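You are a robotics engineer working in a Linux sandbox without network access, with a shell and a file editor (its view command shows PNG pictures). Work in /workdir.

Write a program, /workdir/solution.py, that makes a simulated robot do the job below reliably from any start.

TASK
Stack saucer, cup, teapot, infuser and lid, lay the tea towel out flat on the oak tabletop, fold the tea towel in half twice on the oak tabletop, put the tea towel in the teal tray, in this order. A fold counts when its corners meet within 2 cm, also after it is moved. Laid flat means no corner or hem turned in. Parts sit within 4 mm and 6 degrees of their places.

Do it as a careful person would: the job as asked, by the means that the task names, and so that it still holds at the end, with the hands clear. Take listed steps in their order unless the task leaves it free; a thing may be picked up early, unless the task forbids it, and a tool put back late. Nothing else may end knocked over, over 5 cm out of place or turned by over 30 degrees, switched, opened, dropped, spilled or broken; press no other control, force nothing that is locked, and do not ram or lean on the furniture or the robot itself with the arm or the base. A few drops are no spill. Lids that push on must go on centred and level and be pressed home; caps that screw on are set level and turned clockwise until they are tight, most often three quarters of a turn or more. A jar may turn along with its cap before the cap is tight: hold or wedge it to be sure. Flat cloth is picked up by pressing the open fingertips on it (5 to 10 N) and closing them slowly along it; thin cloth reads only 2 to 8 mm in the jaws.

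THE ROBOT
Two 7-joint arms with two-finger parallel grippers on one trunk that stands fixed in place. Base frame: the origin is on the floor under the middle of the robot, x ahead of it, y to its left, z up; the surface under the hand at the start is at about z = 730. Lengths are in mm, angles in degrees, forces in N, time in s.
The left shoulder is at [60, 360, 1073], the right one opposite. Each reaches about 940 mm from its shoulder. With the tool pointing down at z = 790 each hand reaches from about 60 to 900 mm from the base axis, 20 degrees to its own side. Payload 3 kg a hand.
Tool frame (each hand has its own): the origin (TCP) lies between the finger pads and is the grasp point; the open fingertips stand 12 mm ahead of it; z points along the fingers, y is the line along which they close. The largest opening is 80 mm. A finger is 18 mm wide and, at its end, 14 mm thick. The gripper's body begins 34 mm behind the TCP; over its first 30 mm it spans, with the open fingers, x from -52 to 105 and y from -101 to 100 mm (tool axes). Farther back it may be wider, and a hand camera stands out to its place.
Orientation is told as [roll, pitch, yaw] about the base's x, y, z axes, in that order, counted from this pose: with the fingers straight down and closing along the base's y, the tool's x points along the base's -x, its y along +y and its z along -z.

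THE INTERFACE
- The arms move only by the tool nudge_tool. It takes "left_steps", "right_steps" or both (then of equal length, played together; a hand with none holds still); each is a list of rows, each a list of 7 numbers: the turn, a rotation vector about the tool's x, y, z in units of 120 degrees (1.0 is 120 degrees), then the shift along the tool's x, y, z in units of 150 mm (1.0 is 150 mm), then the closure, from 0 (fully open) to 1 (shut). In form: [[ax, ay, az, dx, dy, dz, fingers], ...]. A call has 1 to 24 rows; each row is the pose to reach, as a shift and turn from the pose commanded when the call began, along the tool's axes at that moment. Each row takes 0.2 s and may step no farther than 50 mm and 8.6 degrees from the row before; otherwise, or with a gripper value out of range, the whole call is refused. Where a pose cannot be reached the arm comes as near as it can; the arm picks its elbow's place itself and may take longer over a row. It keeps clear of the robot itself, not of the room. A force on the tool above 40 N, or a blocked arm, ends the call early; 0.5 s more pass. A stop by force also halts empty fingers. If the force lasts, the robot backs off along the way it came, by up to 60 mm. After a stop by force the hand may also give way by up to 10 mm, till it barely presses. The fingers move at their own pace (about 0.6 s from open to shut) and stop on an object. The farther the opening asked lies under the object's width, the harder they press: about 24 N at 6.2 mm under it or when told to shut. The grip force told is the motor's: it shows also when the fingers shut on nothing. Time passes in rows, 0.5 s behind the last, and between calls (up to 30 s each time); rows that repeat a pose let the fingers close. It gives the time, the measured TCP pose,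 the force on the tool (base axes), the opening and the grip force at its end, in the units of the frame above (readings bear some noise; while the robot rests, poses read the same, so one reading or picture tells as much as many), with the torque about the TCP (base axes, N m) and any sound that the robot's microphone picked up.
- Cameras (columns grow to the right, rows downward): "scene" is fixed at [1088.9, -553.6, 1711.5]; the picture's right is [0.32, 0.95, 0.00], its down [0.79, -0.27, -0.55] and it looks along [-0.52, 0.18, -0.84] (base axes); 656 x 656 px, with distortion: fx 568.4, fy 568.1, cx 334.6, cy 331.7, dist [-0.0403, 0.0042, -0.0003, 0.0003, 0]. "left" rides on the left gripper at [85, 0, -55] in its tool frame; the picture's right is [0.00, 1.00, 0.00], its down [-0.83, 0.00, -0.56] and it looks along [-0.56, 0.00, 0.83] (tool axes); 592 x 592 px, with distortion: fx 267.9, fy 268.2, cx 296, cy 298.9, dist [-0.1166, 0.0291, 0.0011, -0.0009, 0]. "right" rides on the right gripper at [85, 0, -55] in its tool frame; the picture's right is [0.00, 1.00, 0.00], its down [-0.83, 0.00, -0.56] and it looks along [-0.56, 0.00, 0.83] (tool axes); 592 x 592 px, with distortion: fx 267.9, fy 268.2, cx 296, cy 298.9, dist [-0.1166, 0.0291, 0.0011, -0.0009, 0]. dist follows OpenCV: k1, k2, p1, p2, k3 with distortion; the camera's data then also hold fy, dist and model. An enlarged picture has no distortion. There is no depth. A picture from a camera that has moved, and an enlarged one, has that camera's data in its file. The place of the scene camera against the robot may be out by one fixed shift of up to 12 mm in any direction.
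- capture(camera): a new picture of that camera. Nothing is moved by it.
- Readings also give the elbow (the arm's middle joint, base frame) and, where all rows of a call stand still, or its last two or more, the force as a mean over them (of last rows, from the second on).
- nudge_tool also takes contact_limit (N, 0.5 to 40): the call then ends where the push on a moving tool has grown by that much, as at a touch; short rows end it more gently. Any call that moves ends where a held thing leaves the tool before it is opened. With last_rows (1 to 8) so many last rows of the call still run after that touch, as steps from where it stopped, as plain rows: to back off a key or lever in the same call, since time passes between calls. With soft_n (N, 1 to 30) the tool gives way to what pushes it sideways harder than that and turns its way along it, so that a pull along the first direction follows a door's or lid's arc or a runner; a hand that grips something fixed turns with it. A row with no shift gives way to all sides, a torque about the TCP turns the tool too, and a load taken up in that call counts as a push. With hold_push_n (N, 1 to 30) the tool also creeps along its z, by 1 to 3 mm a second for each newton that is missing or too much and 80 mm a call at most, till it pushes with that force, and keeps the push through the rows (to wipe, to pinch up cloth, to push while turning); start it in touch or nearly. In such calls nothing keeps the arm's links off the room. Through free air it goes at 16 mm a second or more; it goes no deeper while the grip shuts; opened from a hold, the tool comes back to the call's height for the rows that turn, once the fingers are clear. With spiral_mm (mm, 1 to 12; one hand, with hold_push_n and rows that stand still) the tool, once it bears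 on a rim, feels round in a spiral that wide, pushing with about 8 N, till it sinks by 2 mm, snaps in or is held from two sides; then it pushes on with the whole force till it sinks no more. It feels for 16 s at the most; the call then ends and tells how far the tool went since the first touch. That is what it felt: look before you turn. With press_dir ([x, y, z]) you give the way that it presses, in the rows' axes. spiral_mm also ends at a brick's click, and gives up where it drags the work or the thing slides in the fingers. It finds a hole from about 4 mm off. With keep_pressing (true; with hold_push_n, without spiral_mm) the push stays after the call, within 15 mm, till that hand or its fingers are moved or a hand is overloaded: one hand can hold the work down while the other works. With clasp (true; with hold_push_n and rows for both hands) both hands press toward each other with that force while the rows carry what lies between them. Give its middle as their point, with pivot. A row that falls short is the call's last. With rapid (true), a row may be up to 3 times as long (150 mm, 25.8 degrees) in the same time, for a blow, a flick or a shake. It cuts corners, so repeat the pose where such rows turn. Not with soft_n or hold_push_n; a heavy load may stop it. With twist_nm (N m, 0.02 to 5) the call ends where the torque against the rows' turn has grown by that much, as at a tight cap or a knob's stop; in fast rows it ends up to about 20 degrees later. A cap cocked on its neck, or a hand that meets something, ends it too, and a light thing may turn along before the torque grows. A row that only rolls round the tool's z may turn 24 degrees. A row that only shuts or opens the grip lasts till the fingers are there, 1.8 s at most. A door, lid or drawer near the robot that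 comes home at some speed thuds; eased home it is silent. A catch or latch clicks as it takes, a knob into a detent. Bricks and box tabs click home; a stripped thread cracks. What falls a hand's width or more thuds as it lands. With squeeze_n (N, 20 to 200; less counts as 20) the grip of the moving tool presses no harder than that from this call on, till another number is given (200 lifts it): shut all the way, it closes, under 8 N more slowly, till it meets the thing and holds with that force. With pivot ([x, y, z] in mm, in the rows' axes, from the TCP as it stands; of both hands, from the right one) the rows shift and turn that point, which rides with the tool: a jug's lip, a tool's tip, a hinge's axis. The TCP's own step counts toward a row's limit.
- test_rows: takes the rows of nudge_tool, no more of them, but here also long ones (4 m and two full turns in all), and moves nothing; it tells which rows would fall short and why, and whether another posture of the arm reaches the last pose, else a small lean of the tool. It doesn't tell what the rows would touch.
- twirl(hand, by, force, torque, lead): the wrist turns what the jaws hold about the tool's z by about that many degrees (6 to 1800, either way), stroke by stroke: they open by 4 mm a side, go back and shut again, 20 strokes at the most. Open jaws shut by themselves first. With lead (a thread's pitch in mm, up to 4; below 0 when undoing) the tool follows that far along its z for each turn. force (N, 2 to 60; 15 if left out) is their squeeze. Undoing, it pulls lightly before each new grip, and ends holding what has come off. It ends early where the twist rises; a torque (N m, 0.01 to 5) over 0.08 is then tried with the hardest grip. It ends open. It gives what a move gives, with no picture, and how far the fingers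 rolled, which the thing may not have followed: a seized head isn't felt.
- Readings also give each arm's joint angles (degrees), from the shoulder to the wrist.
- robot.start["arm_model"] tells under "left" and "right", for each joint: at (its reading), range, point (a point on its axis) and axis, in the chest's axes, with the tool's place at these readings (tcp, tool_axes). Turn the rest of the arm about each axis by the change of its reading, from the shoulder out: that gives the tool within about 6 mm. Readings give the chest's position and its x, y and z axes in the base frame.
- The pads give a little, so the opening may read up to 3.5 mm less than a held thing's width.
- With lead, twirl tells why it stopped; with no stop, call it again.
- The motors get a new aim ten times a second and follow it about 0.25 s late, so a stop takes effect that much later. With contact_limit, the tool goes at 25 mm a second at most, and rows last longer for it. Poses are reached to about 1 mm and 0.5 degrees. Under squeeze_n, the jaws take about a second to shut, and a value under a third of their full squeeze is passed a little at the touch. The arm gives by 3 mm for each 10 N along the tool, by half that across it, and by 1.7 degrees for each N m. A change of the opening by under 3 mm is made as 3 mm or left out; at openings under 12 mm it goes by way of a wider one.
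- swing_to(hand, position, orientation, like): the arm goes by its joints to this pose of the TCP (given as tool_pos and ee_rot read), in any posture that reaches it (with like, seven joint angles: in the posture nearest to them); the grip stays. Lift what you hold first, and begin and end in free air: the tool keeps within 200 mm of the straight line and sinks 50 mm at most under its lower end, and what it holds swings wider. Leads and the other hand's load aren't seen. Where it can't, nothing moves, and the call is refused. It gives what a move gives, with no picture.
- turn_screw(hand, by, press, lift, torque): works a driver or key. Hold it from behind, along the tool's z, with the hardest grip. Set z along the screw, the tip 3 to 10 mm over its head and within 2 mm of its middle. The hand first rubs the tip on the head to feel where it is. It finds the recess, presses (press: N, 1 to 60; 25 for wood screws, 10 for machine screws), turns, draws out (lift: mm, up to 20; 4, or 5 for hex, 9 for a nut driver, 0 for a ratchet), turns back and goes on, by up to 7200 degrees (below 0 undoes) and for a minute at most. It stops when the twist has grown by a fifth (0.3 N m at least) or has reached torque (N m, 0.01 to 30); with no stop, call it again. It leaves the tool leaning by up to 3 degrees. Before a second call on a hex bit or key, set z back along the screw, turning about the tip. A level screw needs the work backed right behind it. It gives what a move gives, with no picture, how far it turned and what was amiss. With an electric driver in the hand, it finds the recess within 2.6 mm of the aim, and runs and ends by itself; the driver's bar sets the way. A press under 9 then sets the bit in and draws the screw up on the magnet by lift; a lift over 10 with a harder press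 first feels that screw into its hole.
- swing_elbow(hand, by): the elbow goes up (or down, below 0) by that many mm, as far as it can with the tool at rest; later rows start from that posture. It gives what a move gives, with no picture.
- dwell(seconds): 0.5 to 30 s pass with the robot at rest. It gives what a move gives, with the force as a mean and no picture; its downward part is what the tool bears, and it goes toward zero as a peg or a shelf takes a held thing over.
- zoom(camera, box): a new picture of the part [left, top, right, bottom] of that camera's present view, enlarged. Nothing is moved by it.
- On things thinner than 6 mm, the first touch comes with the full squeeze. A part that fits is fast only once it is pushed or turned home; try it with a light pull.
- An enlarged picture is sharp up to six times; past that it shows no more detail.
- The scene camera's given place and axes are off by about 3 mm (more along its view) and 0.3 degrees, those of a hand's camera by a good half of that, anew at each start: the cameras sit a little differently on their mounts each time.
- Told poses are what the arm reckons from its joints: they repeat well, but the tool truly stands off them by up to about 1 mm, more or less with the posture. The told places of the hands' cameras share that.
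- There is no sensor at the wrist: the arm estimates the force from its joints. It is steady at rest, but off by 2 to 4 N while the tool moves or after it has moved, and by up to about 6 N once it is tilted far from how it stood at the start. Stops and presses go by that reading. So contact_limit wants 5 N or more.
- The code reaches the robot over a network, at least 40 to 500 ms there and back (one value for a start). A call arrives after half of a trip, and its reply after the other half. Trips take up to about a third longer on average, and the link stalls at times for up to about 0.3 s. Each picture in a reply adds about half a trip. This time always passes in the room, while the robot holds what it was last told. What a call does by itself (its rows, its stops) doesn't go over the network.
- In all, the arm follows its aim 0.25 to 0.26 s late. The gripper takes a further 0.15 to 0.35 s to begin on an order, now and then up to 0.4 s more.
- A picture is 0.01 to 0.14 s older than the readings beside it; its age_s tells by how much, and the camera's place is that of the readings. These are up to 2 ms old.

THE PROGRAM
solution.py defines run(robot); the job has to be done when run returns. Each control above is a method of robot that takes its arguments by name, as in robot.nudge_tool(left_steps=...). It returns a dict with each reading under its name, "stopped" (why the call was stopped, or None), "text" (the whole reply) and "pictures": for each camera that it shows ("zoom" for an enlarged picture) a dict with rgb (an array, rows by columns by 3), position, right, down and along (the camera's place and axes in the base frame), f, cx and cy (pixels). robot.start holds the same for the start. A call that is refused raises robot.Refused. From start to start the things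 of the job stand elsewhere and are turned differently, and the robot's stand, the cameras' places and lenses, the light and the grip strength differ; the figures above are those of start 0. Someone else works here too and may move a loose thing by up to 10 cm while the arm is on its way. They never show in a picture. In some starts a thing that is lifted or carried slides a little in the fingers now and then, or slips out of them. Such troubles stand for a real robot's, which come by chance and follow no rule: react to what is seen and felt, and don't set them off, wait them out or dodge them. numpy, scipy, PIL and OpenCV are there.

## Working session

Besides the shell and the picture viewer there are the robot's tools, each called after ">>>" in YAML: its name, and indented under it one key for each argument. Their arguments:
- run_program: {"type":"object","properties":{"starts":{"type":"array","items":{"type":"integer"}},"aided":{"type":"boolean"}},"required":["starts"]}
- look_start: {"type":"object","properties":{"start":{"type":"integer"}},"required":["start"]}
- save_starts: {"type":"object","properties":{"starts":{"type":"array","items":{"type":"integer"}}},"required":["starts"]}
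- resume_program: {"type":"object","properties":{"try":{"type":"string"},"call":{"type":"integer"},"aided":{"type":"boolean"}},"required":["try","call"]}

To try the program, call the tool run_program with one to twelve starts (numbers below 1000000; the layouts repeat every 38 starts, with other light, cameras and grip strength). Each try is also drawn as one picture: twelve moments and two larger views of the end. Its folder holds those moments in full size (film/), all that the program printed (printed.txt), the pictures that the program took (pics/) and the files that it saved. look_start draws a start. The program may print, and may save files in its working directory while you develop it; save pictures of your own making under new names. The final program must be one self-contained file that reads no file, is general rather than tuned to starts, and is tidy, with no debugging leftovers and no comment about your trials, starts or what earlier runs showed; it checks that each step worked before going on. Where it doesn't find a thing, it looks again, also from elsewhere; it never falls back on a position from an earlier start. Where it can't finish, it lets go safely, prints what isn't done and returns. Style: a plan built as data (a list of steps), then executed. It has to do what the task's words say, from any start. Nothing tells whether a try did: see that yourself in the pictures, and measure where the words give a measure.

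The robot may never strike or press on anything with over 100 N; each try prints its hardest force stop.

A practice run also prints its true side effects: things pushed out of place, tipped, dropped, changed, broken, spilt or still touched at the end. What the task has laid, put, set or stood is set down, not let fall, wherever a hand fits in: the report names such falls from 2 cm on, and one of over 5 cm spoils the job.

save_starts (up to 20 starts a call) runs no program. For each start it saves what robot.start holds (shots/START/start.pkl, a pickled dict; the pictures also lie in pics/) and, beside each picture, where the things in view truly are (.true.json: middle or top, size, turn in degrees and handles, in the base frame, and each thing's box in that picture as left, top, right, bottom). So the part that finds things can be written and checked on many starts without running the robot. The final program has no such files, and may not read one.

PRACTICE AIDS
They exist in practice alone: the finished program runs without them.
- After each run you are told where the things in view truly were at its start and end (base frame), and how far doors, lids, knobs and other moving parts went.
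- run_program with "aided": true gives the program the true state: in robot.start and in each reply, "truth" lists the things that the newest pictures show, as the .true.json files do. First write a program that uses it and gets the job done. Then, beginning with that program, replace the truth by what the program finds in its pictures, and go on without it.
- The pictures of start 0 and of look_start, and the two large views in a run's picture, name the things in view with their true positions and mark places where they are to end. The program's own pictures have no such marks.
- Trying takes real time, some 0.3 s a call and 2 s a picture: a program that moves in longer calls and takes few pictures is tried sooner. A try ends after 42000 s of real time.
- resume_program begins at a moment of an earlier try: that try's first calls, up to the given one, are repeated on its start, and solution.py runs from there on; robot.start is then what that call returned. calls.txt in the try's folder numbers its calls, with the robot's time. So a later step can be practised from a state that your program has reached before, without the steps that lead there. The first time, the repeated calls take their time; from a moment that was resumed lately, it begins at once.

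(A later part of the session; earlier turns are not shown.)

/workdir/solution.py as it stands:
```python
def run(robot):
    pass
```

```bash
cd /workdir; cat dev/cloth.py
```

```text
# ---------------------------------------------------------------- seeing the towel

TOWEL = np.array([392.0, 270.0])


def yellowness(view):
    red, yellow, _ = np.moveaxis(view.tones, -1, 0)
    return (ramp(yellow - red, 0.28, 0.62) * ramp(red, -0.2, -0.05)).astype(np.float32)


def outer_contour(mask):
    """The columns and rows round a mask's largest patch."""
    return max(cv2.findContours(mask.astype(np.uint8), cv2.RETR_EXTERNAL, cv2.CHAIN_APPROX_NONE)[0], key=len)[:, 0]


@dataclass
class Tip:
    """A pointed place of the outline, with ways to pinch it (a cost, the middle and the tool's yaw).

    free is its distance from the nearest notch, where another flap may begin to cover it.
    """
    point: np.ndarray
    angle: float
    pinches: list
    free: float = np.inf


class Outline:
    """The towel as it shows from above: its area, its middle, and points 2 mm apart round its rim."""
    CELL = 1.5

    def __init__(self, views, table):
        self.views = views
        points = table.grid(TABLE_HALF[0] + 45.0, TABLE_HALF[1], self.CELL, 2.0)[:-int(45.0 / self.CELL)]
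        cover, count = pooled(views, [yellowness(view) for view in views], points)
        labels, number = ndimage.label(ndimage.binary_opening(ndimage.gaussian_filter(cover, 0.7) > 0.5))
        sizes = np.bincount(labels.ravel(), minlength=2)[1:] * self.CELL ** 2
        if sizes.max() < 1500.0:
            raise Failed("the towel was not seen")
        mask = ndimage.binary_fill_holes(labels == np.argmax(sizes) + 1)
        self.area, self.middle = mask.sum() * self.CELL ** 2, points[mask].mean(0)
        columns, rows = outer_contour(mask).T
        rim = ndimage.gaussian_filter1d(points[rows, columns], 1.0, axis=0, mode="wrap")
        length = np.cumsum(norm(rim - np.roll(rim, 1, 0)))
        chosen = np.searchsorted(length, np.arange(0.0, length[-1], 2.0))
        self.rim, self.sure = rim[chosen], ndimage.binary_erosion(count > 0, iterations=3, border_value=1)[rows, columns][chosen]
        if np.cross(self.rim, np.roll(self.rim, -1, 0))[:, 2].sum() < 0:
            self.rim, self.sure = self.rim[::-1], self.sure[::-1]
        self.rim += np.cross(unit(np.roll(self.rim, -2, 0) - np.roll(self.rim, 2, 0)), UP) * self.CELL / 2

    def angles(self, reach):
        """The inner angle at each point of the rim, between chords over so many points, and the way that halves it."""
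        ahead, behind = (unit(np.roll(self.rim, way * reach, 0) - self.rim) for way in (-1, 1))
        return (heading(behind) - heading(ahead)) % 360.0, unit(ahead + behind)

    def tips(self, depth=30.0):
        """The outline's tips, to be pinched so far from their points."""
        rim, count, (angle, halving), (bend, _) = self.rim, len(self.rim), self.angles(18), self.angles(9)
        sharpest = (angle == ndimage.minimum_filter1d(angle, 31, mode="wrap")) & (angle < 140.0)
        notches = rim[(bend == ndimage.maximum_filter1d(bend, 21, mode="wrap")) & (bend > 205.0)]
        tips, along = [], int(depth / 2)
        for i in np.flatnonzero(sharpest & ndimage.minimum_filter1d(self.sure, 31, mode="wrap")):
            pinches = []
            for way in (1, -1):
                near, middle, far, across = (rim[(i + way * k) % count] for k in (along - 11, along, along + 12, -along))
                inward = np.cross(UP, unit(far - near)) * way
                point = middle + inward * min(12.0, norm(across - middle) / 2)
                pinches += [(abs(skew) / 4.0, point, heading(inward) + skew) for skew in (0.0, -20.0, 20.0)]
            pinches += [(cost, rim[i] + halving[i] * (depth + 4.0), heading(halving[i]) + skew) for cost, skew in ((12.0, 90.0), (18.0, 0.0))]
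            tips.append(Tip(rim[i], angle[i], pinches, norm(notches - rim[i]).min(initial=np.inf)))
        return tips

    def box(self, angle):
        """The frame and the size of the rectangle that the rim follows, with u nearest to this heading."""
        centre, _, turned = cv2.minAreaRect(self.rim[:, :2].astype(np.float32))
        frame = Frame((*centre, 0.0), angle + wrap(turned - angle, 90.0))
        for _ in range(3):
            local = frame.local(self.rim)[:, :2]
            half, sides, slopes = np.abs(local).max(0), np.zeros((2, 2)), []
            for axis, sign in product((0, 1), (-1, 1)):
                on = (local[:, axis] * sign > half[axis] / 2) & (np.abs(local[:, 1 - axis]) < 0.7 * half[1 - axis])
                along, out = local[on, 1 - axis], local[on, axis]
                if on.sum() < 10:
                    return frame, 2 * half
                sides[axis, (sign + 1) // 2] = np.median(out)
                slopes.append((np.polyfit(along, out, 1)[0] * (1 if axis else -1), half[1 - axis] ** 2))
            slope = np.average(np.array(slopes)[:, 0], weights=np.array(slopes)[:, 1])
            frame = Frame(frame.at(*sides.mean(1)), frame.angle + np.degrees(np.arctan(slope)))
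        return frame, sides[:, 1] - sides[:, 0]

    def edges_across(self, frame, u, band=25.0):
        """Where the rim lies on both sides of a frame's u axis, near this place along it."""
        local = frame.local(self.rim)
        near = local[np.abs(local[:, 0] - u) < band, 1]
        if not (np.any(near < 0) and np.any(near > 0)):
            raise Failed("the towel has lost its shape")
        return np.array([np.median(near[near < 0]), np.median(near[near > 0])])

    def dents(self, frame, size):
        """How far the rim stays from each corner of a rectangle, and its deepest dent anywhere."""
        corners = frame.at(size[0] / 2 * np.array([-1, -1, 1, 1]), size[1] / 2 * np.array([-1, 1, -1, 1]), 2.0)
        return norm(self.rim - corners[:, None]).min(1), -frame.outside(size / 2, self.rim).min()

    def bluntness(self, frame, size):
        """How far the rim stays from the point where its two straight runs would meet, at each corner."""
        local, gaps = frame.local(self.rim)[:, :2], []
        for signs in product((-1, 1), repeat=2):
            inside = size / 2 - local * signs
            runs = [inside[(inside[:, axis] < 25.0) & (np.abs(inside[:, 1 - axis] - 42.0) < 17.0), axis] for axis in (0, 1)]
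            gaps.append(norm(inside - [np.median(run) for run in runs]).min() if all(map(len, runs)) else np.inf)
        return np.array(gaps)

    def ruffling(self, frame, size):
        """How strongly ridges and hems show in the shading inside a packet's rectangle, short of its crease."""
        shade, _ = pooled(self.views, [view.tones[..., 2].copy() for view in self.views], frame.grid(*(size / 2 - 16.0), 1.0, 10.0)[:-8])
        return np.percentile(np.abs(ndimage.gaussian_filter(shade, 1.5) - ndimage.gaussian_filter(shade, 4.5, mode="nearest")), 99.5)


def see_towel(job, closely=False):
    """The outline of the towel on the table. Closely takes two looks from right above it."""
    views = []
    for place in (job.towel, job.table.at(-120.0, -150.0), job.table.at(-120.0, 120.0), job.table.at(100.0, 0.0)):
        if closely and not views:
            hand = job.hover(place, 360.0)
            views.append(job.capture(hand))
            job.turn_half_round(hand)
            views.append(job.capture(hand))
        else:
            views.append(job.look(place, 430.0))
        try:
            outline = Outline(views, job.table)
        except Failed:
            continue
        job.towel = outline.middle
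        note('towel', outline)
        if outline.sure.mean() > 0.97 or len(views) > 3:
            return outline
    raise Lost("the towel was not found")


def scene_width(job, frame):
    """How wide the scene camera shows the towel across a frame's u axis, near its centre, where no arm hides it."""
    view, points = job.capture("scene"), frame.grid(30.0, 220.0, 5.0, 2.0)
    cover, seen = view.sample(yellowness(view), points)
    for hand in HANDS:
        offsets = posed_balls(hand, *job.rig.aim[hand]) - points[..., None, :]
        seen &= np.all(norm(np.cross(offsets, unit(view.origin - points)[..., None, :])) > BALLS + 15.0, -1)
    hidden = ~seen & (np.abs(frame.local(points)[..., 1]) < TOWEL[1] / 2)
    note('hidden', hidden.mean())
    return 5.0 * np.median(np.sum((cover > 0.5) & seen | hidden, 1))


def lower_tips(view, guess):
    """Rays to the lowest places of the hanging towel's outline in a picture, with the outline's angle at each.

    Cloth seen edge-on is pale, so the outline takes in whatever is faintly yellow and joins the plainly yellow part.
    """
    across = np.cross(unit(at_height(guess - view.origin, 0.0)), UP)
    points = guess + np.arange(-200.0, 200.0)[:, None] * across + np.arange(-150.0, 310.0)[:, None, None] * UP
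    tones, seen = view.sample(view.tones, points)
    red, yellow, _ = np.moveaxis(tones, -1, 0)
    labels = ndimage.label(seen & (yellow - red > 0.45) & (red > -0.1))[0]
    plain = np.isin(labels, np.flatnonzero(np.bincount(labels.ravel())[1:] > 300) + 1)
    if not plain.any():
        raise Failed("the hanging towel was not seen")
    tint, away = yellow - 0.7 * np.abs(red), ndimage.distance_transform_edt(~plain)
    faint = seen & (away < 55.0) & (tint > np.median(tint[(away > 25.0) & (away < 90.0)]) + 0.1)
    tips = []
    for mask in (plain, faint | plain):
        labels = ndimage.label(mask, np.ones((3, 3)))[0]
        rim = outer_contour(labels == np.argmax(np.bincount(labels[plain])))
        before, after = (unit(np.roll(rim, way * 14, 0) - rim) for way in (1, -1))
        angle = np.degrees(np.arccos(np.clip(np.sum(before * after, -1), -1.0, 1.0)))
        height = rim[:, 1] + angle / 8.0
        lowest = (height == ndimage.minimum_filter1d(height, 41, mode="wrap")) & (height < height.min() + 70.0)
        tips += [(unit(points[rim[i, 1], rim[i, 0]] - view.origin), angle[i])
                 for i in sorted(np.flatnonzero(lowest), key=height.take)[:3]]
    return tips


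def lowest_point(views, guess):
    """The lowest place of the hanging towel on which the views agree, and whether it is plainly a corner."""
    sightings, options = [[(view.origin, *tip) for tip in lower_tips(view, guess)] for view in views], []
    for some in [sightings, *combinations(sightings, 2)]:
        for origins, rays, angles in (zip(*tips) for tips in product(*some)):
            off_ray = [np.eye(3) - np.outer(ray, ray) for ray in rays]
            point = np.linalg.solve(sum(off_ray), sum(x @ origin for x, origin in zip(off_ray, origins)))
            apart = max(norm(x @ (point - origin)) for x, origin in zip(off_ray, origins))
            doubt = 8.0 * apart if some is sightings else 24.0 * apart + 60.0
            cost = point[2] + doubt + max(angles) / 4.0 + IMPOSSIBLE * (norm(point - guess) > 330.0)
            options.append((cost, point, doubt < 100.0 and max(angles) < 130.0))
    return min(options, key=lambda option: option[0])[1:]


# ---------------------------------------------------------------- handling cloth

@dataclass
class Grip:
    """How to pinch: the push, the fingers' gap when set down and when the pleat stands, their rise then, and the last gap.

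    A hard squeeze makes layers slide on each other, so a fold's grip is gentle. A pleat that reads thinner than least
    has not taken every layer; one thicker than most has doubled.
    """
    push: float
    gap: float
    narrow: float
    rise: float = 0.0
    shut: float = None
    least: float = 0.6
    most: float = np.inf


NIP = Grip(9.0, 42.0, 14.0, 2.6, 0.0)
WIDE_NIP = Grip(9.0, 56.0, 16.0, 2.6, 0.0)
ONE_LAYER = Grip(9.0, 50.0, 18.0, 3.1, 3.1)
TWO_LAYERS = Grip(16.0, 54.0, 20.0, 2.0, 1.5, 2.9, 9.0)
PRESSED = Grip(9.0, 54.0, 0.01, least=3.3, most=9.0)
SCOOP = Grip(6.0, 34.0, 12.0, 1.5, 2.0, 2.9, 9.0)
PRESSING_LEANS = (-40.0, -30.0, -20.0, -12.0, -6.0, 0.0, 6.0, 12.0, 20.0, 30.0, 40.0)


def clear_of_trays(job, points):
    return np.minimum(job.tray.outside(TRAY_HALF, points), job.tea_tray.outside(TEA_TRAY_HALF, points))


def clear_of_china(job, points, radius=0.0):
    """How far points, or level discs round them, are from the tea things with their handles."""
    room = np.inf
    for part, placing in job.placings.items():
        reach = max([part.radius] + [r for r, _ in part.limbs]) / 2 + part.radius / 2
        beside = norm((points - placing.foot)[..., :2]) - reach - radius
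        room = np.minimum(room, np.maximum(beside, points[..., 2] - placing.foot[2] - part.height))
    return room


def arm_room(job, hand, p, axes):
    """How far a whole arm stays above the trays and off the tea things."""
    undersides = posed_balls(hand, p, axes) - UP * BALLS[:, None]
    return min(clear_of_china(job, undersides, BALLS).min(), undersides[:, 2].min() - TABLE_Z - TRAY_RIM)


def forearm_cost(job, balls):
    """A cost that grows as the wrist or the forearm nears the tea things. The balls leave some 12 mm to spare."""
    room = clear_of_china(job, balls - UP * BALLS[:, None], BALLS)[..., 3:].min(-1)
    return lacking(room, 10.0, 3.0) + (room < -12.0) * IMPOSSIBLE


def asides(stage, tilt):
    """How two hands that are close lean their tools toward each other, which keeps the arms apart.

    Hands that stand back to back, with their cameras outward, need little of that. A tilt turns both tools about the
    line from the left hand to the right one, as far as the table leaves room.
    """
    if len(stage) == 1:
        return dict.fromkeys(stage, 0.0)
    line = at_height(stage["right"][0] - stage["left"][0], 0.0)
    inward = {"left": unit(line), "right": -unit(line)}
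    backs = sum(ramp(np.sum(bearing(stage[hand][1]) * inward[hand], -1), 0.8, 0.95) for hand in HANDS)
    lean = 0.36 * ramp(304.0 - 62.0 * backs - norm(line), 0.0, 55.0)
    most = 14.0 + np.degrees(np.arcsin(np.clip((stage["left"][0][..., 2] - TABLE_Z - 16.0) / 107.0, 0.0, 1.0)))
    slope = np.tan(np.radians(np.clip(tilt, -most, most)))
    return {hand: inward[hand] * (lean * np.hypot(slope, 1.0))[..., None] + np.cross(UP, unit(line)) * slope[..., None] for hand in HANDS}


def poses_of(stage, tilt=0.0):
    return {hand: (stage[hand][0], leant_for_reach(hand, *stage[hand], aside)) for hand, aside in asides(stage, tilt).items()}


def stage_of(poses):
    return {hand: (p, yaw_of(axes)) for hand, (p, axes) in poses.items()}


def headroom(job, p, pointing, yaw):
    """How far the lower corners of the gripper's body stay above the table and off the trays."""
    camera, across = tool_sides(pointing, yaw)
    corners = np.array([p - 34.0 * pointing + x * camera + y * across for x, y, z in HAND_BODY if z == -34.0])
    heights = corners[..., 2] - TABLE_Z
    return np.min([np.maximum(frame.outside(half, corners), heights - top) for frame, half, top in (
        (job.table, TABLE_HALF, 0.0), (job.tray, TRAY_HALF, TRAY_RIM + 6.0), (job.tea_tray, TEA_TRAY_HALF, TEA_TRAY_RIM + 6.0))], (0, 1))


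def stage_cost(job, stage, upright=30.0, tilt=0.0):
    """The cost of hands at places, given as {hand: (positions, yaws)} for any number of candidates at once."""
    cost, arms = 0.0, []
    for hand, aside in asides(stage, tilt).items():
        p, yaw = stage[hand]
        pointing, reached = pointing_for_reach(hand, p, aside)
        arms.append(arm_balls(hand, p, pointing, yaw))
        cost = cost + upright * (1.0 - np.sum(pointing * unit(aside - UP), -1)) + ~reached * IMPOSSIBLE
        cost = cost + lacking(160.0 - np.abs(wrist_roll(hand, p, yaw)), 25.0, 4.0) + column_cost(arms[-1])
        room = clear_of_china(job, arms[-1][..., :6, :] - UP * 35.0, 45.0).min(-1)
        cost = cost + lacking(room, 35.0, 4.0) + lacking(room, 20.0, 1.0) + np.minimum(forearm_cost(job, arms[-1]), 300.0)
        cost = cost + lacking(headroom(job, p, pointing, yaw), 11.0, 0.3) + lacking(wrist_bend(hand, arms[-1]), -4.0, 2.5)
        for frame, half, rim in ((job.tray, TRAY_HALF, TRAY_RIM), (job.tea_tray, TEA_TRAY_HALF, TEA_TRAY_RIM)):
            cost = cost + lacking(np.maximum(frame.outside(half, p), p[..., 2] - TABLE_Z - rim + 28.0), 55.0, 1.5)
        cost = cost + lacking(p[..., 0], 230.0) + lacking(-job.table.local(p)[..., 0], 125.0 - TABLE_HALF[0], 2.0)
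    return cost + crowding(*arms, *(SHOULDER[other(hand)][None] for hand in stage if len(stage) == 1))


def candidate(index, shape, stage):
    """One candidate's stage out of a stage of many."""
    return {hand: (np.broadcast_to(p, (*shape, 3))[index], np.broadcast_to(yaw, shape)[index])
            for hand, (p, yaw) in stage.items()}


def legs_through(job, stages, tilt=0.0):
    """Legs through stages, with the tools leant for reach. Two hands turn round each other without parting.

    A tilt sets in on the way from the first stage to the second.
    """
    now, legs = stage_of(job.rig.aim), []
    for count, stage in enumerate(stages):
        rolls = {hand: [wrist_roll(hand, *now[hand]), wrist_roll(hand, *stage[hand])] for hand in stage}
        parts = max(max(abs(rolls[hand][1] - rolls[hand][0]) / 60.0, norm(p - now[hand][0]) / 170.0)
                    for hand, (p, _) in stage.items())
        for share in np.linspace(0.0, 1.0, int(parts) + 2)[1:]:
            places = {hand: now[hand][0] + (p - now[hand][0]) * share for hand, (p, _) in stage.items()}
            if len(stage) == 2:
                spans = [at_height(x["left"][0] - x["right"][0], 0.0) for x in (now, stage)]
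                angle = heading(spans[0]) + wrap(heading(spans[1]) - heading(spans[0])) * share
                half = bearing(angle) * np.interp(share, (0, 1), norm(spans)) / 2
                middle = (places["left"] + places["right"]) / 2
                places = {hand: at_height(middle + half * side, places[hand][2]) for hand, side in zip(HANDS, (1, -1))}
            legs.append(poses_of({hand: (p, np.interp(share, (0, 1), rolls[hand]) - wrist_roll(hand, p, 0.0))
                                  for hand, p in places.items()}, tilt * ramp(count + share, 1.0, 2.0)))
        now.update(stage)
    return legs


def choose(job, what, costs, legs_of):
    """The index of the cheapest candidate whose legs clear everything and pass a dry run, or nearly do."""
    order, posts, best = np.argsort(costs, axis=None), job.posts(), (IMPOSSIBLE, None)
    job.rig.raise_elbows(*HANDS)
    for flat in order[RANKS[RANKS < len(order)]]:
        index = np.unravel_index(flat, costs.shape)
        if costs[index] < best[0]:
            legs = legs_of(index)
            rows = job.rig.samples(legs, 60.0, 30.0)[1:]
            room = min((job.clearance(p, axes, 20.0, posts) for row in rows for p, axes, _ in row.values()), default=np.inf)
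            short = job.rig.shortfall(legs) if room > 8.0 else np.inf
            note('choose', what[:22], costs[index], room, short, [(hand[0], job.table.local(p).astype(int), int(wrap(yaw_of(y) - job.table.angle))) for hand, (p, y) in legs[-1].items()] if short < 45 else '')
            if short < 45.0 and costs[index] + 2.0 * short < best[0]:
                best = (costs[index] + 2.0 * short, index)
    if best[1] is None:
        raise Stuck("no way was found to " + what)
    return best[1]


def convey(job, stages, step=40.0, tilt=0.0):
    """Takes the cloth through stages and checks that the hands still have it."""
    arrived = job.rig.play(legs_through(job, stages, tilt), step=step, persist=4, slack=28.0)
    note('convey', 'towel')
    if not all(job.holds(hand) for stage in stages for hand in stage):
        raise Failed("the towel slipped out of the fingers")
    if not arrived:
        raise Stuck("the hands did not get through with the towel")


def raised(job, hands, h):
    """The stage in which the hands have risen, if need be, to a height above the table."""
    return {hand: (at_height(p, max(p[2], TABLE_Z + h)), yaw) for hand, (p, yaw) in stage_of(job.rig.aim).items() if hand in hands}


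def pressing_cost(job, hand, p, axes, gap, posts):
    """A cost for how badly a hand could press on the table in a pose. No tray's rim may be near or between the fingers."""
    cost = job.pose_cost(hand, p, axes, gap, posts) + chatter_cost(hand, p, axes[:, 2])
    if cost >= IMPOSSIBLE:
        return cost
    balls, across = posed_balls(hand, p, axes), p + np.linspace(-1.0, 1.0, 11)[:, None] * axes[:, 1] * (gap / 2 + 14.0)
    cost += (np.abs(clear_of_trays(job, across)).min() < 18.0) * IMPOSSIBLE
    return cost + lacking(wrist_bend(hand, balls), 3.0, 2.5) + forearm_cost(job, balls)


def press_poses(job, hand, ways, gap):
    """Costs and poses for setting both fingertips on the cloth, from ways to do so: a cost, the middle and the yaw."""
    posts, options = job.posts(), []
    for (extra, point, yaw), half_turn, lean in product(ways, (0.0, 180.0), PRESSING_LEANS):
        axes = tool_axes(yaw + half_turn, lean)
        p = at_height(point, TABLE_Z + 2.0 - TIP * axes[2, 2] + 9.0 * abs(axes[2, 0]))
        cost = extra + pressing_cost(job, hand, p, axes, gap, posts) + abs(lean) + lacking(30.0, abs(lean), 2.0)
        if cost < IMPOSSIBLE:
            options.append((cost + job.turn_cost(hand, p, axes) / 4, {hand: (p, axes)}))
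    return options


def press_pairs(job, ways, gap):
    """The same for both hands at once, from each hand's ways."""
    options = [press_poses(job, hand, ways[hand], gap) for hand in HANDS]
    if not all(options):
        return []
    left, right = (np.array([posed_balls(hand, *poses[hand]) for _, poses in some]) for hand, some in zip(HANDS, options))
    crowds = crowding(left[:, None], right) / 2
    return [(a[0] + b[0] + crowd, {**a[1], **b[1]})
            for (a, b), crowd in zip(product(*options), crowds.ravel()) if crowd < IMPOSSIBLE / 2]


def reachable(job, options, gap):
    """The poses of the cheapest option (cost, {hand: pose}) that a dry run finds a way to, and up from."""
    options = sorted((option for option in options if option[0] < IMPOSSIBLE), key=lambda option: option[0])
    for rank in RANKS[RANKS < len(options)]:
        poses = options[rank][1]
        job.park(*(hand for hand in HANDS if hand not in poses or rank > 2 or job.rig.twisted(hand)))
        lifted = poses_of({hand: (p + UP * 140.0, yaw_of(axes)) for hand, (p, axes) in poses.items()})
        if job.rig.can(job.legs_to(above(poses, gap)) + [poses, lifted]):
            note('reach', rank, options[rank][0], [(hand[0], job.table.local(p)[:2], yaw_of(axes) - job.table.angle, np.degrees(np.arccos(-axes[2, 2] * 0.999999))) for hand, (p, axes) in poses.items()])
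            return poses
    raise Stuck("the hands do not get to the towel")


def above(poses, gap):
    return {hand: (p + UP * 60.0, axes, gap) for hand, (p, axes) in poses.items()}


def touch_down(job, poses, gap):
    """Brings the open fingertips to just above the cloth at poses ({hand: (position, axes)})."""
    job.outline = None
    job.go(above(poses, gap))
    job.rig.play([{hand: (p + UP * h,) for hand, (p, _) in poses.items()} for h in (16.0, 9.0, 5.0)], step=24.0)


def bear(job, hands, force, narrow=None):
    """Presses the fingertips on the cloth under them and may slowly change their gap."""
    rig = job.rig
    downs, gap = {hand: -rig.aim[hand][1][2] for hand in hands}, max(rig.gap[hand] for hand in hands)
    alike = np.ptp(list(downs.values()), axis=0).max() < 0.2
    for some in [list(hands)] if alike else [[hand] for hand in hands]:
        down = [float(x) for x in unit(sum(downs[hand] for hand in some))]
        for rest in (6, 2, 2):
            legs = [dict(dict.fromkeys(some, ()), rows=rest)]
            if narrow:
                legs.append(dict(dict.fromkeys(some, (None, None, narrow)), rows=int(abs(gap - narrow) / 4.0)))
            rig.play(legs, persist=2, hold_push_n=force, press_dir=down)
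            if "passed its limit" not in (rig.reading["stopped"] or ""):
                break
            rig.gap.update({hand: rig.width(hand) for hand in some})


def press(job, poses, gap, force, narrow=None):
    touch_down(job, poses, gap)
    bear(job, poses, force, narrow)


def close_on_pleats(job, hands, grip, shift=0.0):
    """Takes the pressure off the fingertips and closes them on the pleats that stand between them."""
    rig = job.rig
    risen = {hand: rig.aim[hand][0] + UP * grip.rise for hand in hands}
    give = {hand: 0.4 * np.clip(rig.force(hand)[2], 0.0, grip.push) for hand in hands}
    rig.play([dict({hand: (risen[hand] + UP * give[hand],) for hand in hands}, rows=2)])
    rig.settle(*hands)
    closing = dict({hand: (risen[hand] + shift, None, grip.shut) for hand in hands}, rows=3)
    rig.play([{hand: (risen[hand],) for hand in hands}, closing, dict.fromkeys(hands, ())], persist=2)


def has_pleat(job, hand, grip):
    return grip.least < job.rig.width(hand) < grip.most


def pinch(job, poses, grip):
    """Gathers pleats under the fingertips and closes on them. Tells whether every hand has one."""
    job.cornered -= set(poses)
    press(job, poses, grip.gap, grip.push, grip.narrow)
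    job.rig.settle(*poses)
    if grip.shut is not None:
        close_on_pleats(job, poses, grip)
    note('pinch', grip.narrow, [(job.rig.width(hand), job.rig.reading[hand + '_finger_force']) for hand in poses], 'towel')
    return all(has_pleat(job, hand, grip) for hand in poses)


def scoop(job, hand, pose, inward):
    """Pins a packet with one fingertip and sweeps its crease up against that with the other, so that no layer is dragged.

    The tool is tilted a little, which brings the sweeping finger down to the table. Tells whether it has all the layers.
    """
    rig, (p, axes) = job.rig, pose
    tilted = turn(np.cross(inward, UP), 6.0) @ axes
    press(job, {hand: (p + TIP * (axes - tilted)[:, 2] + UP * 4.0, tilted)}, SCOOP.gap, SCOOP.push)
    p, axes = rig.aim[hand]
    sweep = {hand: (p + inward * (SCOOP.gap - SCOOP.narrow) / 2, None, SCOOP.narrow), "rows": 7}
    rig.play([sweep], persist=3, hold_push_n=SCOOP.push, press_dir=[float(x) for x in -axes[2]])
    rig.settle(hand); note('swept', rig.width(hand), rig.reading[hand + '_finger_force']); jaw(job, hand)
    close_on_pleats(job, [hand], SCOOP, inward * 3.0)
    note('scoop', job.rig.width(hand), job.rig.reading[hand + '_finger_force'], 'towel')
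    return has_pleat(job, hand, SCOOP)


def smooth(job, hands, grip):
    """Smooths pleats out by opening the fingertips while they press on the cloth."""
    job.rig.play([dict.fromkeys(hands, (None, None, 12.0))])
    bear(job, hands, grip.push, grip.gap + 6.0)
    release(job, hands, grip.gap + 6.0)


def release(job, hands, gap=50.0, onward=()):
    """Opens the hands and lifts them away, after going onward through any stages, which tips the pleat over."""
    rig = job.rig
    if not hands:
        return
    job.cornered -= set(hands)
    rig.play([dict.fromkeys(hands, (None, None, gap))])
    legs = legs_through(job, onward) or [{hand: (rig.aim[hand][0] + UP * 8.0,) for hand in hands}]
    rig.play(legs + [{hand: (pose[0] + UP * 80.0,) for hand, pose in legs[-1].items()}], step=30.0, persist=2)


def stretch(job, longest):
    """Parts the hands slowly until the cloth between them is taut. Gives how far apart they then are."""
    rig = job.rig
    span = rig.aim["left"][0] - rig.aim["right"][0]
    outward = unit(span) * max(longest - norm(span), 6.0) / 2
    stage = {hand: (rig.aim[hand][0] + outward * side, yaw_of(rig.aim[hand][1])) for hand, side in zip(HANDS, (1, -1))}
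    rig.play([poses_of(stage)], step=10.0, contact_limit=6.0)
    note('stretch', norm(rig.pose("left")[0] - rig.pose("right")[0]), 'towel')
    return norm(rig.pose("left")[0] - rig.pose("right")[0])
```

```bash
cd /workdir; cp solution.py /tmp/sol_124.py; printf 'def run(robot):\n    pass\n' > solution.py
```

```text
(no output)
```

>>> resume_program:
  try: "113_start571"
  call: 1

```text
start 571: the program ran to its end; ended at 1 s after 0 calls; force stops 0; side effects: none; picture: runs/125_start571/film.png
truly, at the start (base frame, mm): blue-rimmed saucer middle [531.0, 170.0, 741.0], turned -88.0 degrees; wide teacup middle [666.0, 174.0, 759.0], turned 92.0 degrees; little teapot middle [751.0, 252.0, 770.0], turned -88.0 degrees; tea infuser middle [597.0, 295.0, 758.0], turned -88.0 degrees; teapot lid middle [510.0, 292.0, 748.0], turned -88.0 degrees; tea towel middle [680.0, -69.0, 749.0], its own corners [[616.0, -49.0, 731.0], [600.0, -128.0, 740.0], [612.0, -91.0, 790.0], [764.0, 44.0, 731.0]], 27% lying open; oak tabletop top [711.0, -50.0, 730.0], turned -90.0 degrees; basket top [642.0, -354.0, 734.0], turned -92.0 degrees; wooden tea tray middle [634.0, 221.0, 737.0], turned -88.0 degrees; teal tray middle [642.0, -354.0, 747.0], turned -92.0 degrees
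truly, at the end (base frame, mm): blue-rimmed saucer middle [531.0, 170.0, 741.0], turned -88.0 degrees; wide teacup middle [666.0, 174.0, 759.0], turned 92.0 degrees; little teapot middle [751.0, 252.0, 770.0], turned -88.0 degrees; tea infuser middle [597.0, 295.0, 758.0], turned -88.0 degrees; teapot lid middle [510.0, 292.0, 748.0], turned -88.0 degrees; tea towel middle [680.0, -69.0, 749.0], its own corners [[616.0, -49.0, 731.0], [600.0, -128.0, 740.0], [612.0, -91.0, 790.0], [764.0, 44.0, 731.0]], 27% lying open; oak tabletop top [711.0, -50.0, 730.0], turned -90.0 degrees; basket top [642.0, -354.0, 734.0], turned -92.0 degrees; wooden tea tray middle [634.0, 221.0, 737.0], turned -88.0 degrees; teal tray middle [642.0, -354.0, 747.0], turned -92.0 degrees
```

```bash
cd /workdir; cp /tmp/sol_124.py solution.py; for s in 723 735 744 749 724; do echo == $s; grep -E "FAILED|lowest|pinch|^.*station|flat|fold " runs/124_start$s/log.txt | cut -c1-150 | tail -32; done | cut -c1-150 | head -170
```

```text
== 723
   > STEP fold the tea towel in half 323.20 1268
   > choose lay the fold down 141.73 8.31 0 ((l [105.0, 95.0, 35.0] -90) (r [105.0, -135.0, 35.0] 90))
   > pinch 18.00 ((3.10 0.60) (3.40 0.70)) TRUE[[-264,91,2],[-257,-183,1],[105,-182,1],[91,91,8]] 0.91
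   > MISS pinched [[-178,143,2],[-180,-131,1],[181,-143,1],[177,130,8]] f1 [355,362] max 459 top 19 w [3.1, 3.4] t 358.3
   > fold [-26.2, -22.1, 2.0] [-25.9, -22.5, 0.0] -0.86 [200.4, 280.6] [7.6, 3.4, 5.0, 3.6] 5.93 b [7.7, 2.8, 3.0, 3.7] r 27.06 TRUE[[-120,125,5],[-12
   > MISS fold [[0,144,5],[-5,-130,2],[2,-144,5],[3,131,1]] f1 [14,16] max 288 top 14 w [] t 381.0
   > STEP fold the tea towel in half again 381.00 1434
   > choose lay the fold down 235.15 1.33 inf 
   > choose lay the fold down 333.39 -0.62 inf 
   > choose lay the fold down 168.14 -5.57 inf 
   > choose lay the fold down 169.78 0.42 inf 
   > choose lay the fold down 75.24 2.11 inf 
   > choose lay the fold down 165.20 5.74 inf 
   > choose lay the fold down 191.84 5.73 inf 
   > choose lay the fold down 389.19 3.33 inf 
   > choose lay the fold down 140.78 11.95 0 ((l [63.0, 27.0, 35.0] -74) (r [103.0, -124.0, 35.0] 105))
   > pinch 20.00 ((3.40 26.30) (7.30 3.50)) TRUE[[-224,79,4],[-171,-148,2],[-161,-162,4],[-218,72,1]] 0.46
   > MISS pinched [[-122,2,4],[110,-7,2],[126,-1,4],[-114,6,1]] f1 [10,17] max 248 top 28 w [3.4, 7.3] t 437.6
   > FAILED fold the tea towel in half again the towel slipped out of the fingers 446.40
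   > STEP lay the tea towel out flat 446.40 1639
   > pinch 14.00 ((6.90 11.70)) TRUE[[-63,-44,1],[-6,-24,1],[-27,15,3],[-51,-22,1]] 0.15
   > station right 0 27.36 [-160.0, -100.0, 390.0]
   > FAILED lay the tea towel out flat the hanging towel was not seen 516.30
   > STEP lay the tea towel out flat 516.30 1964
   > station right 0 27.36 [-160.0, -100.0, 390.0]
   > FAILED lay the tea towel out flat the hanging towel was not seen 533.40
   > STEP lay the tea towel out flat 533.40 2054
   > station right 0 27.36 [-160.0, -100.0, 390.0]
   > lowest [418.5, -358.9, 958.2] LOW0[610,-113,1431] next+10 False length 666.47
   > lowest [428.2, -326.1, 987.5] LOW0[608,-116,1432] next+9 False length 627.40
   > FAILED lay the tea towel out flat the lower end of the hanging towel was not found 558.00
   > STEP lay the tea towel out flat 558.00 2183
== 735
   > pinch 20.00 ((3.80 15.40) (4.30 20.20)) TRUE[[-75,-167,2],[-69,76,2],[-72,79,1],[-79,-164,1]] 0.45
   > MISS pinched [[123,1,2],[-120,3,2],[-123,0,1],[120,-3,1]] f1 [5,4] max 245 top 26 w [3.8, 4.3] t 303.0
   > FAILED fold the tea towel in half again the hands did not get through with the towel 313.20
   > STEP lay the tea towel out flat 313.20 986
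   > pinch 14.00 ((4.50 19.90)) TRUE[[-80,50,4],[-108,48,1],[-102,21,1],[-78,38,1]] 0.12
   > station left 0 4.92 [-120.0, -20.0, 345.0]
   > lowest [593.2, -53.8, 1311.3] LOW0[608,-33,1337] next+2 False length 220.46
   > lowest [609.2, -31.9, 1339.4] LOW0[608,-35,1336] next+1 True length 192.76
   > FAILED lay the tea towel out flat the towel slipped out of the fingers 402.90
   > STEP lay the tea towel out flat 402.90 1415
   > station left 0 4.92 [-120.0, -20.0, 345.0]
   > lowest [671.4, -19.3, 1384.0] LOW1[656,-42,1388] next+8 True length 162.24
   > lowest [661.6, -19.2, 1389.8] LOW1[655,-40,1388] next+8 True length 153.56
   > FAILED lay the tea towel out flat the lower end of the hanging towel was not found 430.70
   > STEP lay the tea towel out flat 430.70 1582
   > station left 0 4.92 [-120.0, -20.0, 345.0]
   > lowest [633.1, 27.7, 1361.9] LOW1[639,-58,1354] next+4 True length 188.54
   > lowest [624.7, -1.3, 1357.0] LOW1[636,-57,1354] next+2 True length 182.00
   > FAILED lay the tea towel out flat the lower end of the hanging towel was not found 454.10
   > STEP lay the tea towel out flat 454.10 1715
   > station left 0 4.92 [-120.0, -20.0, 345.0]
   > lowest [577.2, -97.2, 1278.2] LOW3[612,-50,1325] next+3 True length 258.98
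   > lowest [615.9, -45.7, 1326.0] LOW3[611,-48,1325] next+3 True length 205.17
   > FAILED lay the tea towel out flat the towel slipped out of the fingers 493.90
   > STEP lay the tea towel out flat 493.90 1935
   > pinch 14.00 ((6.40 6.30)) TRUE[[-28,-23,1],[-83,24,1],[-63,-34,1],[-34,-4,1]] 0.18
   > station right 0 9.22 [-80.0, -20.0, 390.0]
   > lowest [581.8, 55.7, 1283.7] LOW2[694,35,1392] next+4 False length 308.72
   > lowest [590.5, -30.3, 1345.1] LOW2[693,35,1392] next+5 True length 236.18
   > station left 0 4.92 [-120.0, -20.0, 345.0]
   > FAILED lay the tea towel out flat the hanging towel was not seen 596.90
   > STEP lay the tea towel out flat 596.90 2390
== 744
   > choose lay the fold down 122.30 -3.80 inf 
   > choose lay the fold down 122.53 2.35 inf 
   > choose lay the fold down 125.19 2.35 inf 
   > choose lay the fold down 126.47 -4.10 inf 
   > choose lay the fold down 132.63 6.16 inf 
   > choose lay the fold down 173.79 2.35 inf 
   > choose lay the fold down 232.70 2.35 inf 
   > choose lay the fold down 353.34 -0.40 inf 
   > choose lay the fold down 112.43 14.75 0 ((l [25.0, 18.0, 35.0] -89) (r [24.0, -138.0, 35.0] 90))
   > pinch 20.00 ((2.30 16.60) (4.10 20.90)) TRUE[[-75,87,1],[-72,-157,1],[-67,-158,3],[-70,75,5]] 0.46
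   > choose lay the fold down 259.04 5.45 inf 
   > choose lay the fold down 112.20 7.00 inf 
   > choose lay the fold down 114.50 7.00 inf 
   > choose lay the fold down 120.05 -3.63 inf 
   > choose lay the fold down 120.29 1.86 inf 
   > choose lay the fold down 122.88 1.86 inf 
   > choose lay the fold down 123.78 7.00 inf 
   > choose lay the fold down 127.88 6.50 inf 
   > choose lay the fold down 173.94 1.86 inf 
   > choose lay the fold down 221.06 -22.14 inf 
   > choose lay the fold down 350.08 -3.26 inf 
   > choose lay the fold down 110.51 15.10 0 ((l [45.0, 17.0, 35.0] -89) (r [45.0, -137.0, 35.0] 90))
   > pinch 20.00 ((3.80 19.90) (8.10 2.40)) TRUE[[-66,86,1],[-65,-145,1],[-63,-150,3],[-63,71,4]] 0.46
   > MISS pinched [[-121,3,1],[111,-6,1],[116,-4,3],[-106,6,4]] f1 [16,6] max 236 top 22 w [3.8, 8.1] t 675.5
   > fold [-49.9, -64.1, 2.0] [-49.7, -63.9, 0.0] 3.20 [146.3, 201.3] [7.3, 6.1, 5.6, 6.5] 6.27 b [7.3, 8.5, 5.6, 3.9] r 24.47 TRUE[[-124,31,4],[-119,
   > MISS fold [[-9,0,4],[-4,-5,3],[-1,-2,1],[14,7,7]] f1 [24,4] max 24 top 20 w [] t 699.6
   > fold [-59.2, -53.8, 2.0] [-59.3, -54.4, 0.0] -89.60 [146.9, 201.0] [6.8, 4.2, 5.9, 6.5] 4.35 b [6.5, 7.6, 5.3, 3.9] r 38.53 TRUE[[39,19,4],[35,15
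   > MISS fold [[-9,1,4],[-4,-4,3],[-2,-2,1],[15,5,7]] f1 [24,4] max 24 top 20 w [] t 764.8
   > fold [-59.0, -53.2, 2.0] [-59.2, -53.7, 0.0] -89.32 [146.8, 200.9] [7.6, 4.7, 5.4, 6.1] 4.97 b [7.9, 7.8, 5.1, 3.2] r 42.52 TRUE[[39,20,4],[35,15
   > MISS fold [[-9,0,4],[-4,-3,3],[-1,-2,1],[15,5,7]] f1 [25,4] max 24 top 20 w [] t 789.6
   > FAILED put the tea towel in the teal tray a layer of the towel lies out of line 789.60
   > STEP lay the tea towel out flat 789.60 2642
== 749
   > choose lay the fold down 71.65 -13.55 inf 
   > choose lay the fold down 77.95 -14.13 inf 
   > choose lay the fold down 91.95 3.42 inf 
   > choose lay the fold down 120.66 18.75 159.00 
   > choose lay the fold down 211.10 -33.55 inf 
   > choose lay the fold down 350.36 -33.55 inf 
   > choose lay the fold down 854.46 -49.21 inf 
   > choose lay the fold down 66.09 -2.44 inf 
   > choose lay the fold down 66.34 21.89 165.00 
   > choose lay the fold down 66.81 23.87 147.00 
   > choose lay the fold down 66.82 21.64 186.00 
   > choose lay the fold down 67.23 23.87 171.00 
   > choose lay the fold down 68.50 21.07 210.00 
   > choose lay the fold down 70.99 17.56 135.00 
   > choose lay the fold down 72.36 3.87 inf 
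   > choose lay the fold down 78.62 -2.44 inf 
   > choose lay the fold down 104.77 16.79 249.00 
   > choose lay the fold down 134.66 -22.44 inf 
   > choose lay the fold down 235.23 11.16 222.00 
   > choose lay the fold down 316.12 -0.55 inf 
   > choose lay the fold down 616.01 -56.93 inf 
   > choose lay the fold down 81.67 2.68 inf 
   > choose lay the fold down 81.87 13.88 0 ((l [125.0, 8.0, 35.0] -89) (r [125.0, -148.0, 35.0] 90))
   > pinch 20.00 ((8.10 22.30) (13.20 26.30)) TRUE[[-8,-158,4],[-61,62,2],[-61,81,1],[-9,-153,1]] 0.45
   > choose lay the fold down 82.15 2.59 inf 
   > choose lay the fold down 82.35 13.80 0 ((l [125.0, 8.0, 35.0] -90) (r [125.0, -148.0, 35.0] 90))
   > pinch 0.01 ((6.20 14.50) (13.50 19.90)) TRUE[[-8,-155,4],[-58,62,2],[-59,81,1],[-10,-149,1]] 0.45
   > choose lay the fold down 85.76 14.70 0 ((l [124.0, -12.0, 35.0] -90) (r [125.0, -147.0, 35.0] 90))
   > pinch 20.00 ((7.60 6.60) (7.00 7.50)) TRUE[[-9,-151,4],[-51,67,2],[-51,87,1],[-9,-148,1]] 0.43
   > MISS pinched [[117,-4,4],[-106,1,2],[-125,6,1],[114,-3,1]] f1 [4,20] max 241 top 25 w [7.6, 7.0] t 957.2
   > fold [25.9, -83.4, 2.0] [25.7, -82.6, 0.0] 1.22 [146.0, 199.7] [4.4, 8.1, 6.0, 4.6] 6.52 b [7.5, 5.8, 3.9, 3.7] r 32.60 TRUE[[-31,-181,3],[-9,-18
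   > MISS fold [[-1,-1,3],[21,-3,5],[-11,1,7],[-9,2,3]] f1 [9,32] max 32 top 25 w [] t 984.9
== 724
   > fold [-84.6, -64.5, 2.0] [-84.6, -64.9, 0.0] 1.79 [144.9, 200.1] [3.8, 5.3, 5.7, 1.2] 3.55 b [3.6, 5.4, 4.8, 2.2] r 27.66 TRUE[[-149,33,1],[-152,
   > MISS fold [[6,4,1],[2,-1,8],[-6,-3,3],[-2,1,1]] f1 [9,10] max 13 top 17 w [] t 314.7
   > fold [-106.2, -49.3, 2.0] [-106.8, -49.3, 0.0] -87.29 [145.1, 201.1] [4.4, 5.0, 6.0, 2.3] 4.05 b [3.3, 5.8, 5.6, 3.4] r 27.44 TRUE[[-10,16,1],[-1
   > MISS fold [[6,4,1],[4,-2,8],[-7,-2,3],[-3,0,1]] f1 [9,12] max 13 top 13 w [] t 371.5
   > fold [-110.3, -43.5, 2.0] [-111.5, -42.7, 0.0] -87.30 [143.5, 197.6] [8.3, 3.7, 5.2, 3.4] 5.99 b [7.0, 5.0, 5.2, 4.4] r 35.86 TRUE[[-14,20,1],[-2
   > MISS fold [[6,6,1],[5,-6,7],[-7,-1,2],[-4,2,1]] f1 [11,14] max 14 top 16 w [] t 399.6
   > fold [-118.2, -45.4, 2.0] [-119.0, -45.2, 0.0] -84.43 [142.4, 198.0] [7.3, 4.0, 5.5, 4.0] 5.49 b [6.7, 5.2, 5.3, 3.2] r 36.09 TRUE[[-24,22,1],[-3
   > MISS fold [[6,5,1],[4,-4,8],[-6,-2,2],[-4,1,1]] f1 [10,12] max 14 top 16 w [] t 428.0
   > FAILED put the tea towel in the teal tray the packet was not gripped 428.00
   > STEP lay the tea towel out flat 428.00 1464
   > pinch 14.00 ((2.20 19.40)) TRUE[[-21,19,1],[-29,17,7],[-31,36,2],[-28,34,1]] 0.26
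   > station left 0 4.92 [-120.0, -20.0, 345.0]
   > lowest [563.9, 22.8, 1186.2] LOW3[571,-68,1176] next+7 True length 347.38
   > lowest [569.9, -67.5, 1177.2] LOW3[571,-68,1176] next+8 True length 357.42
   > station right 0 8.50 [-40.0, -60.0, 345.0]
   > lowest [699.1, 68.0, 1081.3] LOW1[703,67,1082] next+82 True length 454.74
   > pinch 14.00 ((2.40 38.80)) TRUE[[-158,9,1],[62,100,52],[-81,-181,4],[-21,-289,8]] 0.56
   > flat [-80.5, -40.8, 0.0] 0.55 [396.3, 273.0] [2.5, 6.2, 4.2, 4.2] 3.77 [4.2, 4.8, 1.9, 4.6] TRUE[[-277,-178,1],[-281,94,1],[115,100,1],[118,-174,
   > STEP fold the tea towel in half 606.30 2099
   > choose lay the fold down 82.85 8.56 0 ((l [-285.0, 95.0, 35.0] 90) (r [-284.0, -135.0, 35.0] 89))
   > pinch 18.00 ((3.30 1.20) (3.30 1.40)) TRUE[[-260,-181,1],[-262,95,1],[99,102,1],[101,-176,5]] 0.93
   > MISS pinched [[180,141,1],[181,-135,1],[-180,-141,1],[-181,136,5]] f1 [361,361] max 456 top 20 w [3.3, 3.3] t 634.2
   > fold [-149.4, -19.4, 2.0] [-149.2, -19.5, 0.0] -180.55 [199.6, 277.5] [4.4, 3.2, 0.1, 1.0] 2.65 b [4.2, 3.9, 0.8, 0.2] r 24.17 TRUE[[-60,-159,4],
   > MISS fold [[3,139,4],[3,-137,1],[-3,-139,2],[-2,137,9]] f1 [7,7] max 277 top 16 w [] t 660.7
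   > STEP fold the tea towel in half again 660.70 2250
   > choose lay the fold down 247.92 8.80 0 ((l [4.0, 18.0, 35.0] -90) (r [4.0, -138.0, 35.0] 90))
   > pinch 20.00 ((3.30 39.00) (6.40 13.80)) TRUE[[-52,-137,3],[-56,100,1],[-53,102,2],[-50,-133,8]] 0.45
   > MISS pinched [[119,2,3],[-117,-5,1],[-119,-2,2],[116,4,8]] f1 [6,4] max 238 top 24 w [3.3, 6.4] t 693.6
   > fold [-82.9, -54.3, 2.0] [-82.1, -55.9, 0.0] 3.53 [144.3, 197.7] [5.2, 5.0, 15.7, 3.7] 10.85 b [4.3, 7.8, 13.0, 3.0] r 27.33 TRUE[[-160,34,1],[-1
   > MISS fold [[-7,-4,1],[-5,-2,4],[5,2,6],[7,3,1]] f1 [16,11] max 15 top 27 w [] t 719.0
   > FAILED fold the tea towel in half again the towel's edges do not meet 719.00
   > STEP lay the tea towel out flat 719.00 2519
```

```bash
cd /workdir; sed -n 296,352p dev/towel.py
```

```text
        costs += np.abs(angle + 90.0) / 10.0 + 60.0 * (keeper not in trusted)
        costs += 70.0 * (trail is BY_DIAGONAL and winding(keeper, side) == job.winding)
        for (back, h), along in product(trail.path, np.linspace(-230.0, 230.0, 9)):
            hem = every.at(along, back, h - min(h, np.interp(abs(along), *trail.hem)))
            costs += lacking(clear_of_china(job, hem), 45.0, 5.0)
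        best = np.argsort(costs + pinching_cost(job, other(keeper), next_corner(every, trail, keeper), 40.0))[:900]
        lays = every[best]
        stages = lays.stages(trail.span, trail.path)
        costs = costs[best] + edge_cost(job, keeper, *stages[-1][keeper], next_corner(lays, trail, keeper), 40.0)
        whole = costs + sum(stage_cost(job, stages[i]) for i in (0, 2, 3)) / 3
        best = np.argsort(whole)[:100]
        plans.append((whole.min(), keeper, lays[best], costs[best]))
    note('trail cost', [plan[0] for plan in plans], sorted(trusted), job.winding)
    return min(plans, key=lambda plan: plan[0])[1:]


def winding(keeper, side):
    return side if keeper == "left" else -side


def lay_trailing(job, trail, keeper, lays, costs):
    """Pulls the towel taut between the hands and trails what hangs below on the table. Gives the way it took."""
    lay = best_lay(job, "trail the towel", lays, costs, trail.span, trail.path)
    span = hang_taut(job, lay, trail.path, trail.span + 32.0) - 8.0
    note('crown' if trail is BY_DIAGONAL else 'longedge', 'held', keeper, lay.side)
    if span > DIAGONAL - 2.0:
        job.cornered = set(HANDS)
    convey(job, lay.stages(span, trail.path), step=30.0)
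    return lay


def lean_away(job, keeper, place):
    """Leans the keeper's tool so that its arm leaves room over a place."""
    p, axes = job.rig.aim[keeper]
    for aside in (0.5, 0.25):
        leant = leant_for_reach(keeper, p, yaw_of(axes), unit(at_height(place - p, 0.0)) * aside)
        if job.clearance(p, leant, 0.0, job.posts()) > 20.0 and job.rig.can([{keeper: (p, leant)}]):
            job.rig.move(keeper, (p, leant))
            return


def make_room(job, keeper, corner, edge):
    """Moves the keeper so that the other hand can pinch the corner an edge away, drawing that along if need be.

    Gives the corner's new place.
    """
    job.park(other(keeper))
    p, axes = job.rig.aim[keeper]
    places = Frame(p, 0.0).grid(180.0, 180.0, 20.0, 62.0)
    away = at_height(places - corner, 0.0)
    drawn = np.maximum(norm(away) - edge + 32.0, 0.0)
    corners = corner + unit(away) * drawn[..., None]
    stage = {keeper: (places, yaw_of(axes) + wrap(heading(away) - heading(p - corner)))}
    costs = edge_cost(job, keeper, *stage[keeper], corners, 20.0) + norm(places - p) / 8.0 + drawn / 5.0
    costs += lacking(norm(away), edge - 55.0) + lacking(norm(places - p), 70.0, 5.0)
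    index = choose(job, "make room at the towel's corner", costs, lambda index: legs_through(job, [candidate(index, costs.shape, stage)]))
    convey(job, [candidate(index, costs.shape, stage)], step=25.0)
```

```bash
cd /workdir; python - <<'E'
import glob,re
rows=[]
for f in sorted(glob.glob('runs/1[12]*/log.txt')+glob.glob('runs/0[67]*/log.txt')+glob.glob('runs/10*/log.txt')):
    L=open(f).read().split('\n')
    for i,l in enumerate(L):
        m=re.search(r'pinch 14.00 \(\(([\d.]+) ([\d.]+)\)\) TRUE.* ([\d.]+)$',l)
        if m:
            nxt=[x for x in L[i+1:i+40] if re.search('> (station|lowest|FAILED|pinch|choose spread|choose trail)',x)]
            if nxt and 'station' in nxt[0]:
                low=[x for x in nxt[1:4] if 'lowest' in x or 'FAILED' in x]
                ln=re.search(r'length ([\d.]+)',low[0]) if low else None
                rows.append((float(m[1]),float(m[3]),float(ln[1]) if ln else -1))
rows=sorted(set(rows))
import numpy as np
R=np.array(rows); print(len(R))
for a,b in ((0,2),(2,2.6),(2.6,3.2),(3.2,4),(4,5),(5,7),(7,30)):
    s=R[(R[:,0]>=a)&(R[:,0]<b)]
    print(a,b,len(s),'short<290:',(s[:,2]<290).sum(), [(int(x[1]*100),int(x[2])) for x in s if x[2]<290 or a>=3.2][:24])
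E
grep -n "def holds" -A6 dev/job.py; grep -n "class Failed" -B1 -A14 dev/core.py
```

```text
76
0 2 4 short<290: 1 [(26, 254)]
2 2.6 21 short<290: 2 [(24, 268), (27, 278)]
2.6 3.2 13 short<290: 0 []
3.2 4 12 short<290: 1 [(24, 248), (25, 293), (25, 337), (26, 429), (21, 410), (25, 373), (22, 393), (25, 298), (27, 387), (25, 303), (28, 313), (23, 312)]
4 5 8 short<290: 1 [(28, 359), (12, 220), (23, 320), (22, 399), (22, 450), (85, 390), (24, 331), (24, 332)]
5 7 13 short<290: 5 [(26, 369), (25, 267), (23, 321), (25, 282), (26, 316), (25, 332), (27, 271), (27, 367), (18, 308), (27, 313), (24, 373), (25, 259), (15, -1)]
7 30 5 short<290: 2 [(24, 340), (25, -1), (25, 216), (25, 337), (28, 350)]
31:    def holds(self, hand):
32-        return self.rig.gap[hand] < 13.0 and self.rig.width(hand) > 0.6
33-
34-    def free_hands(self):
35-        return [hand for hand in HANDS if not self.holds(hand)]
36-
37-    def posts(self, skip=()):
```

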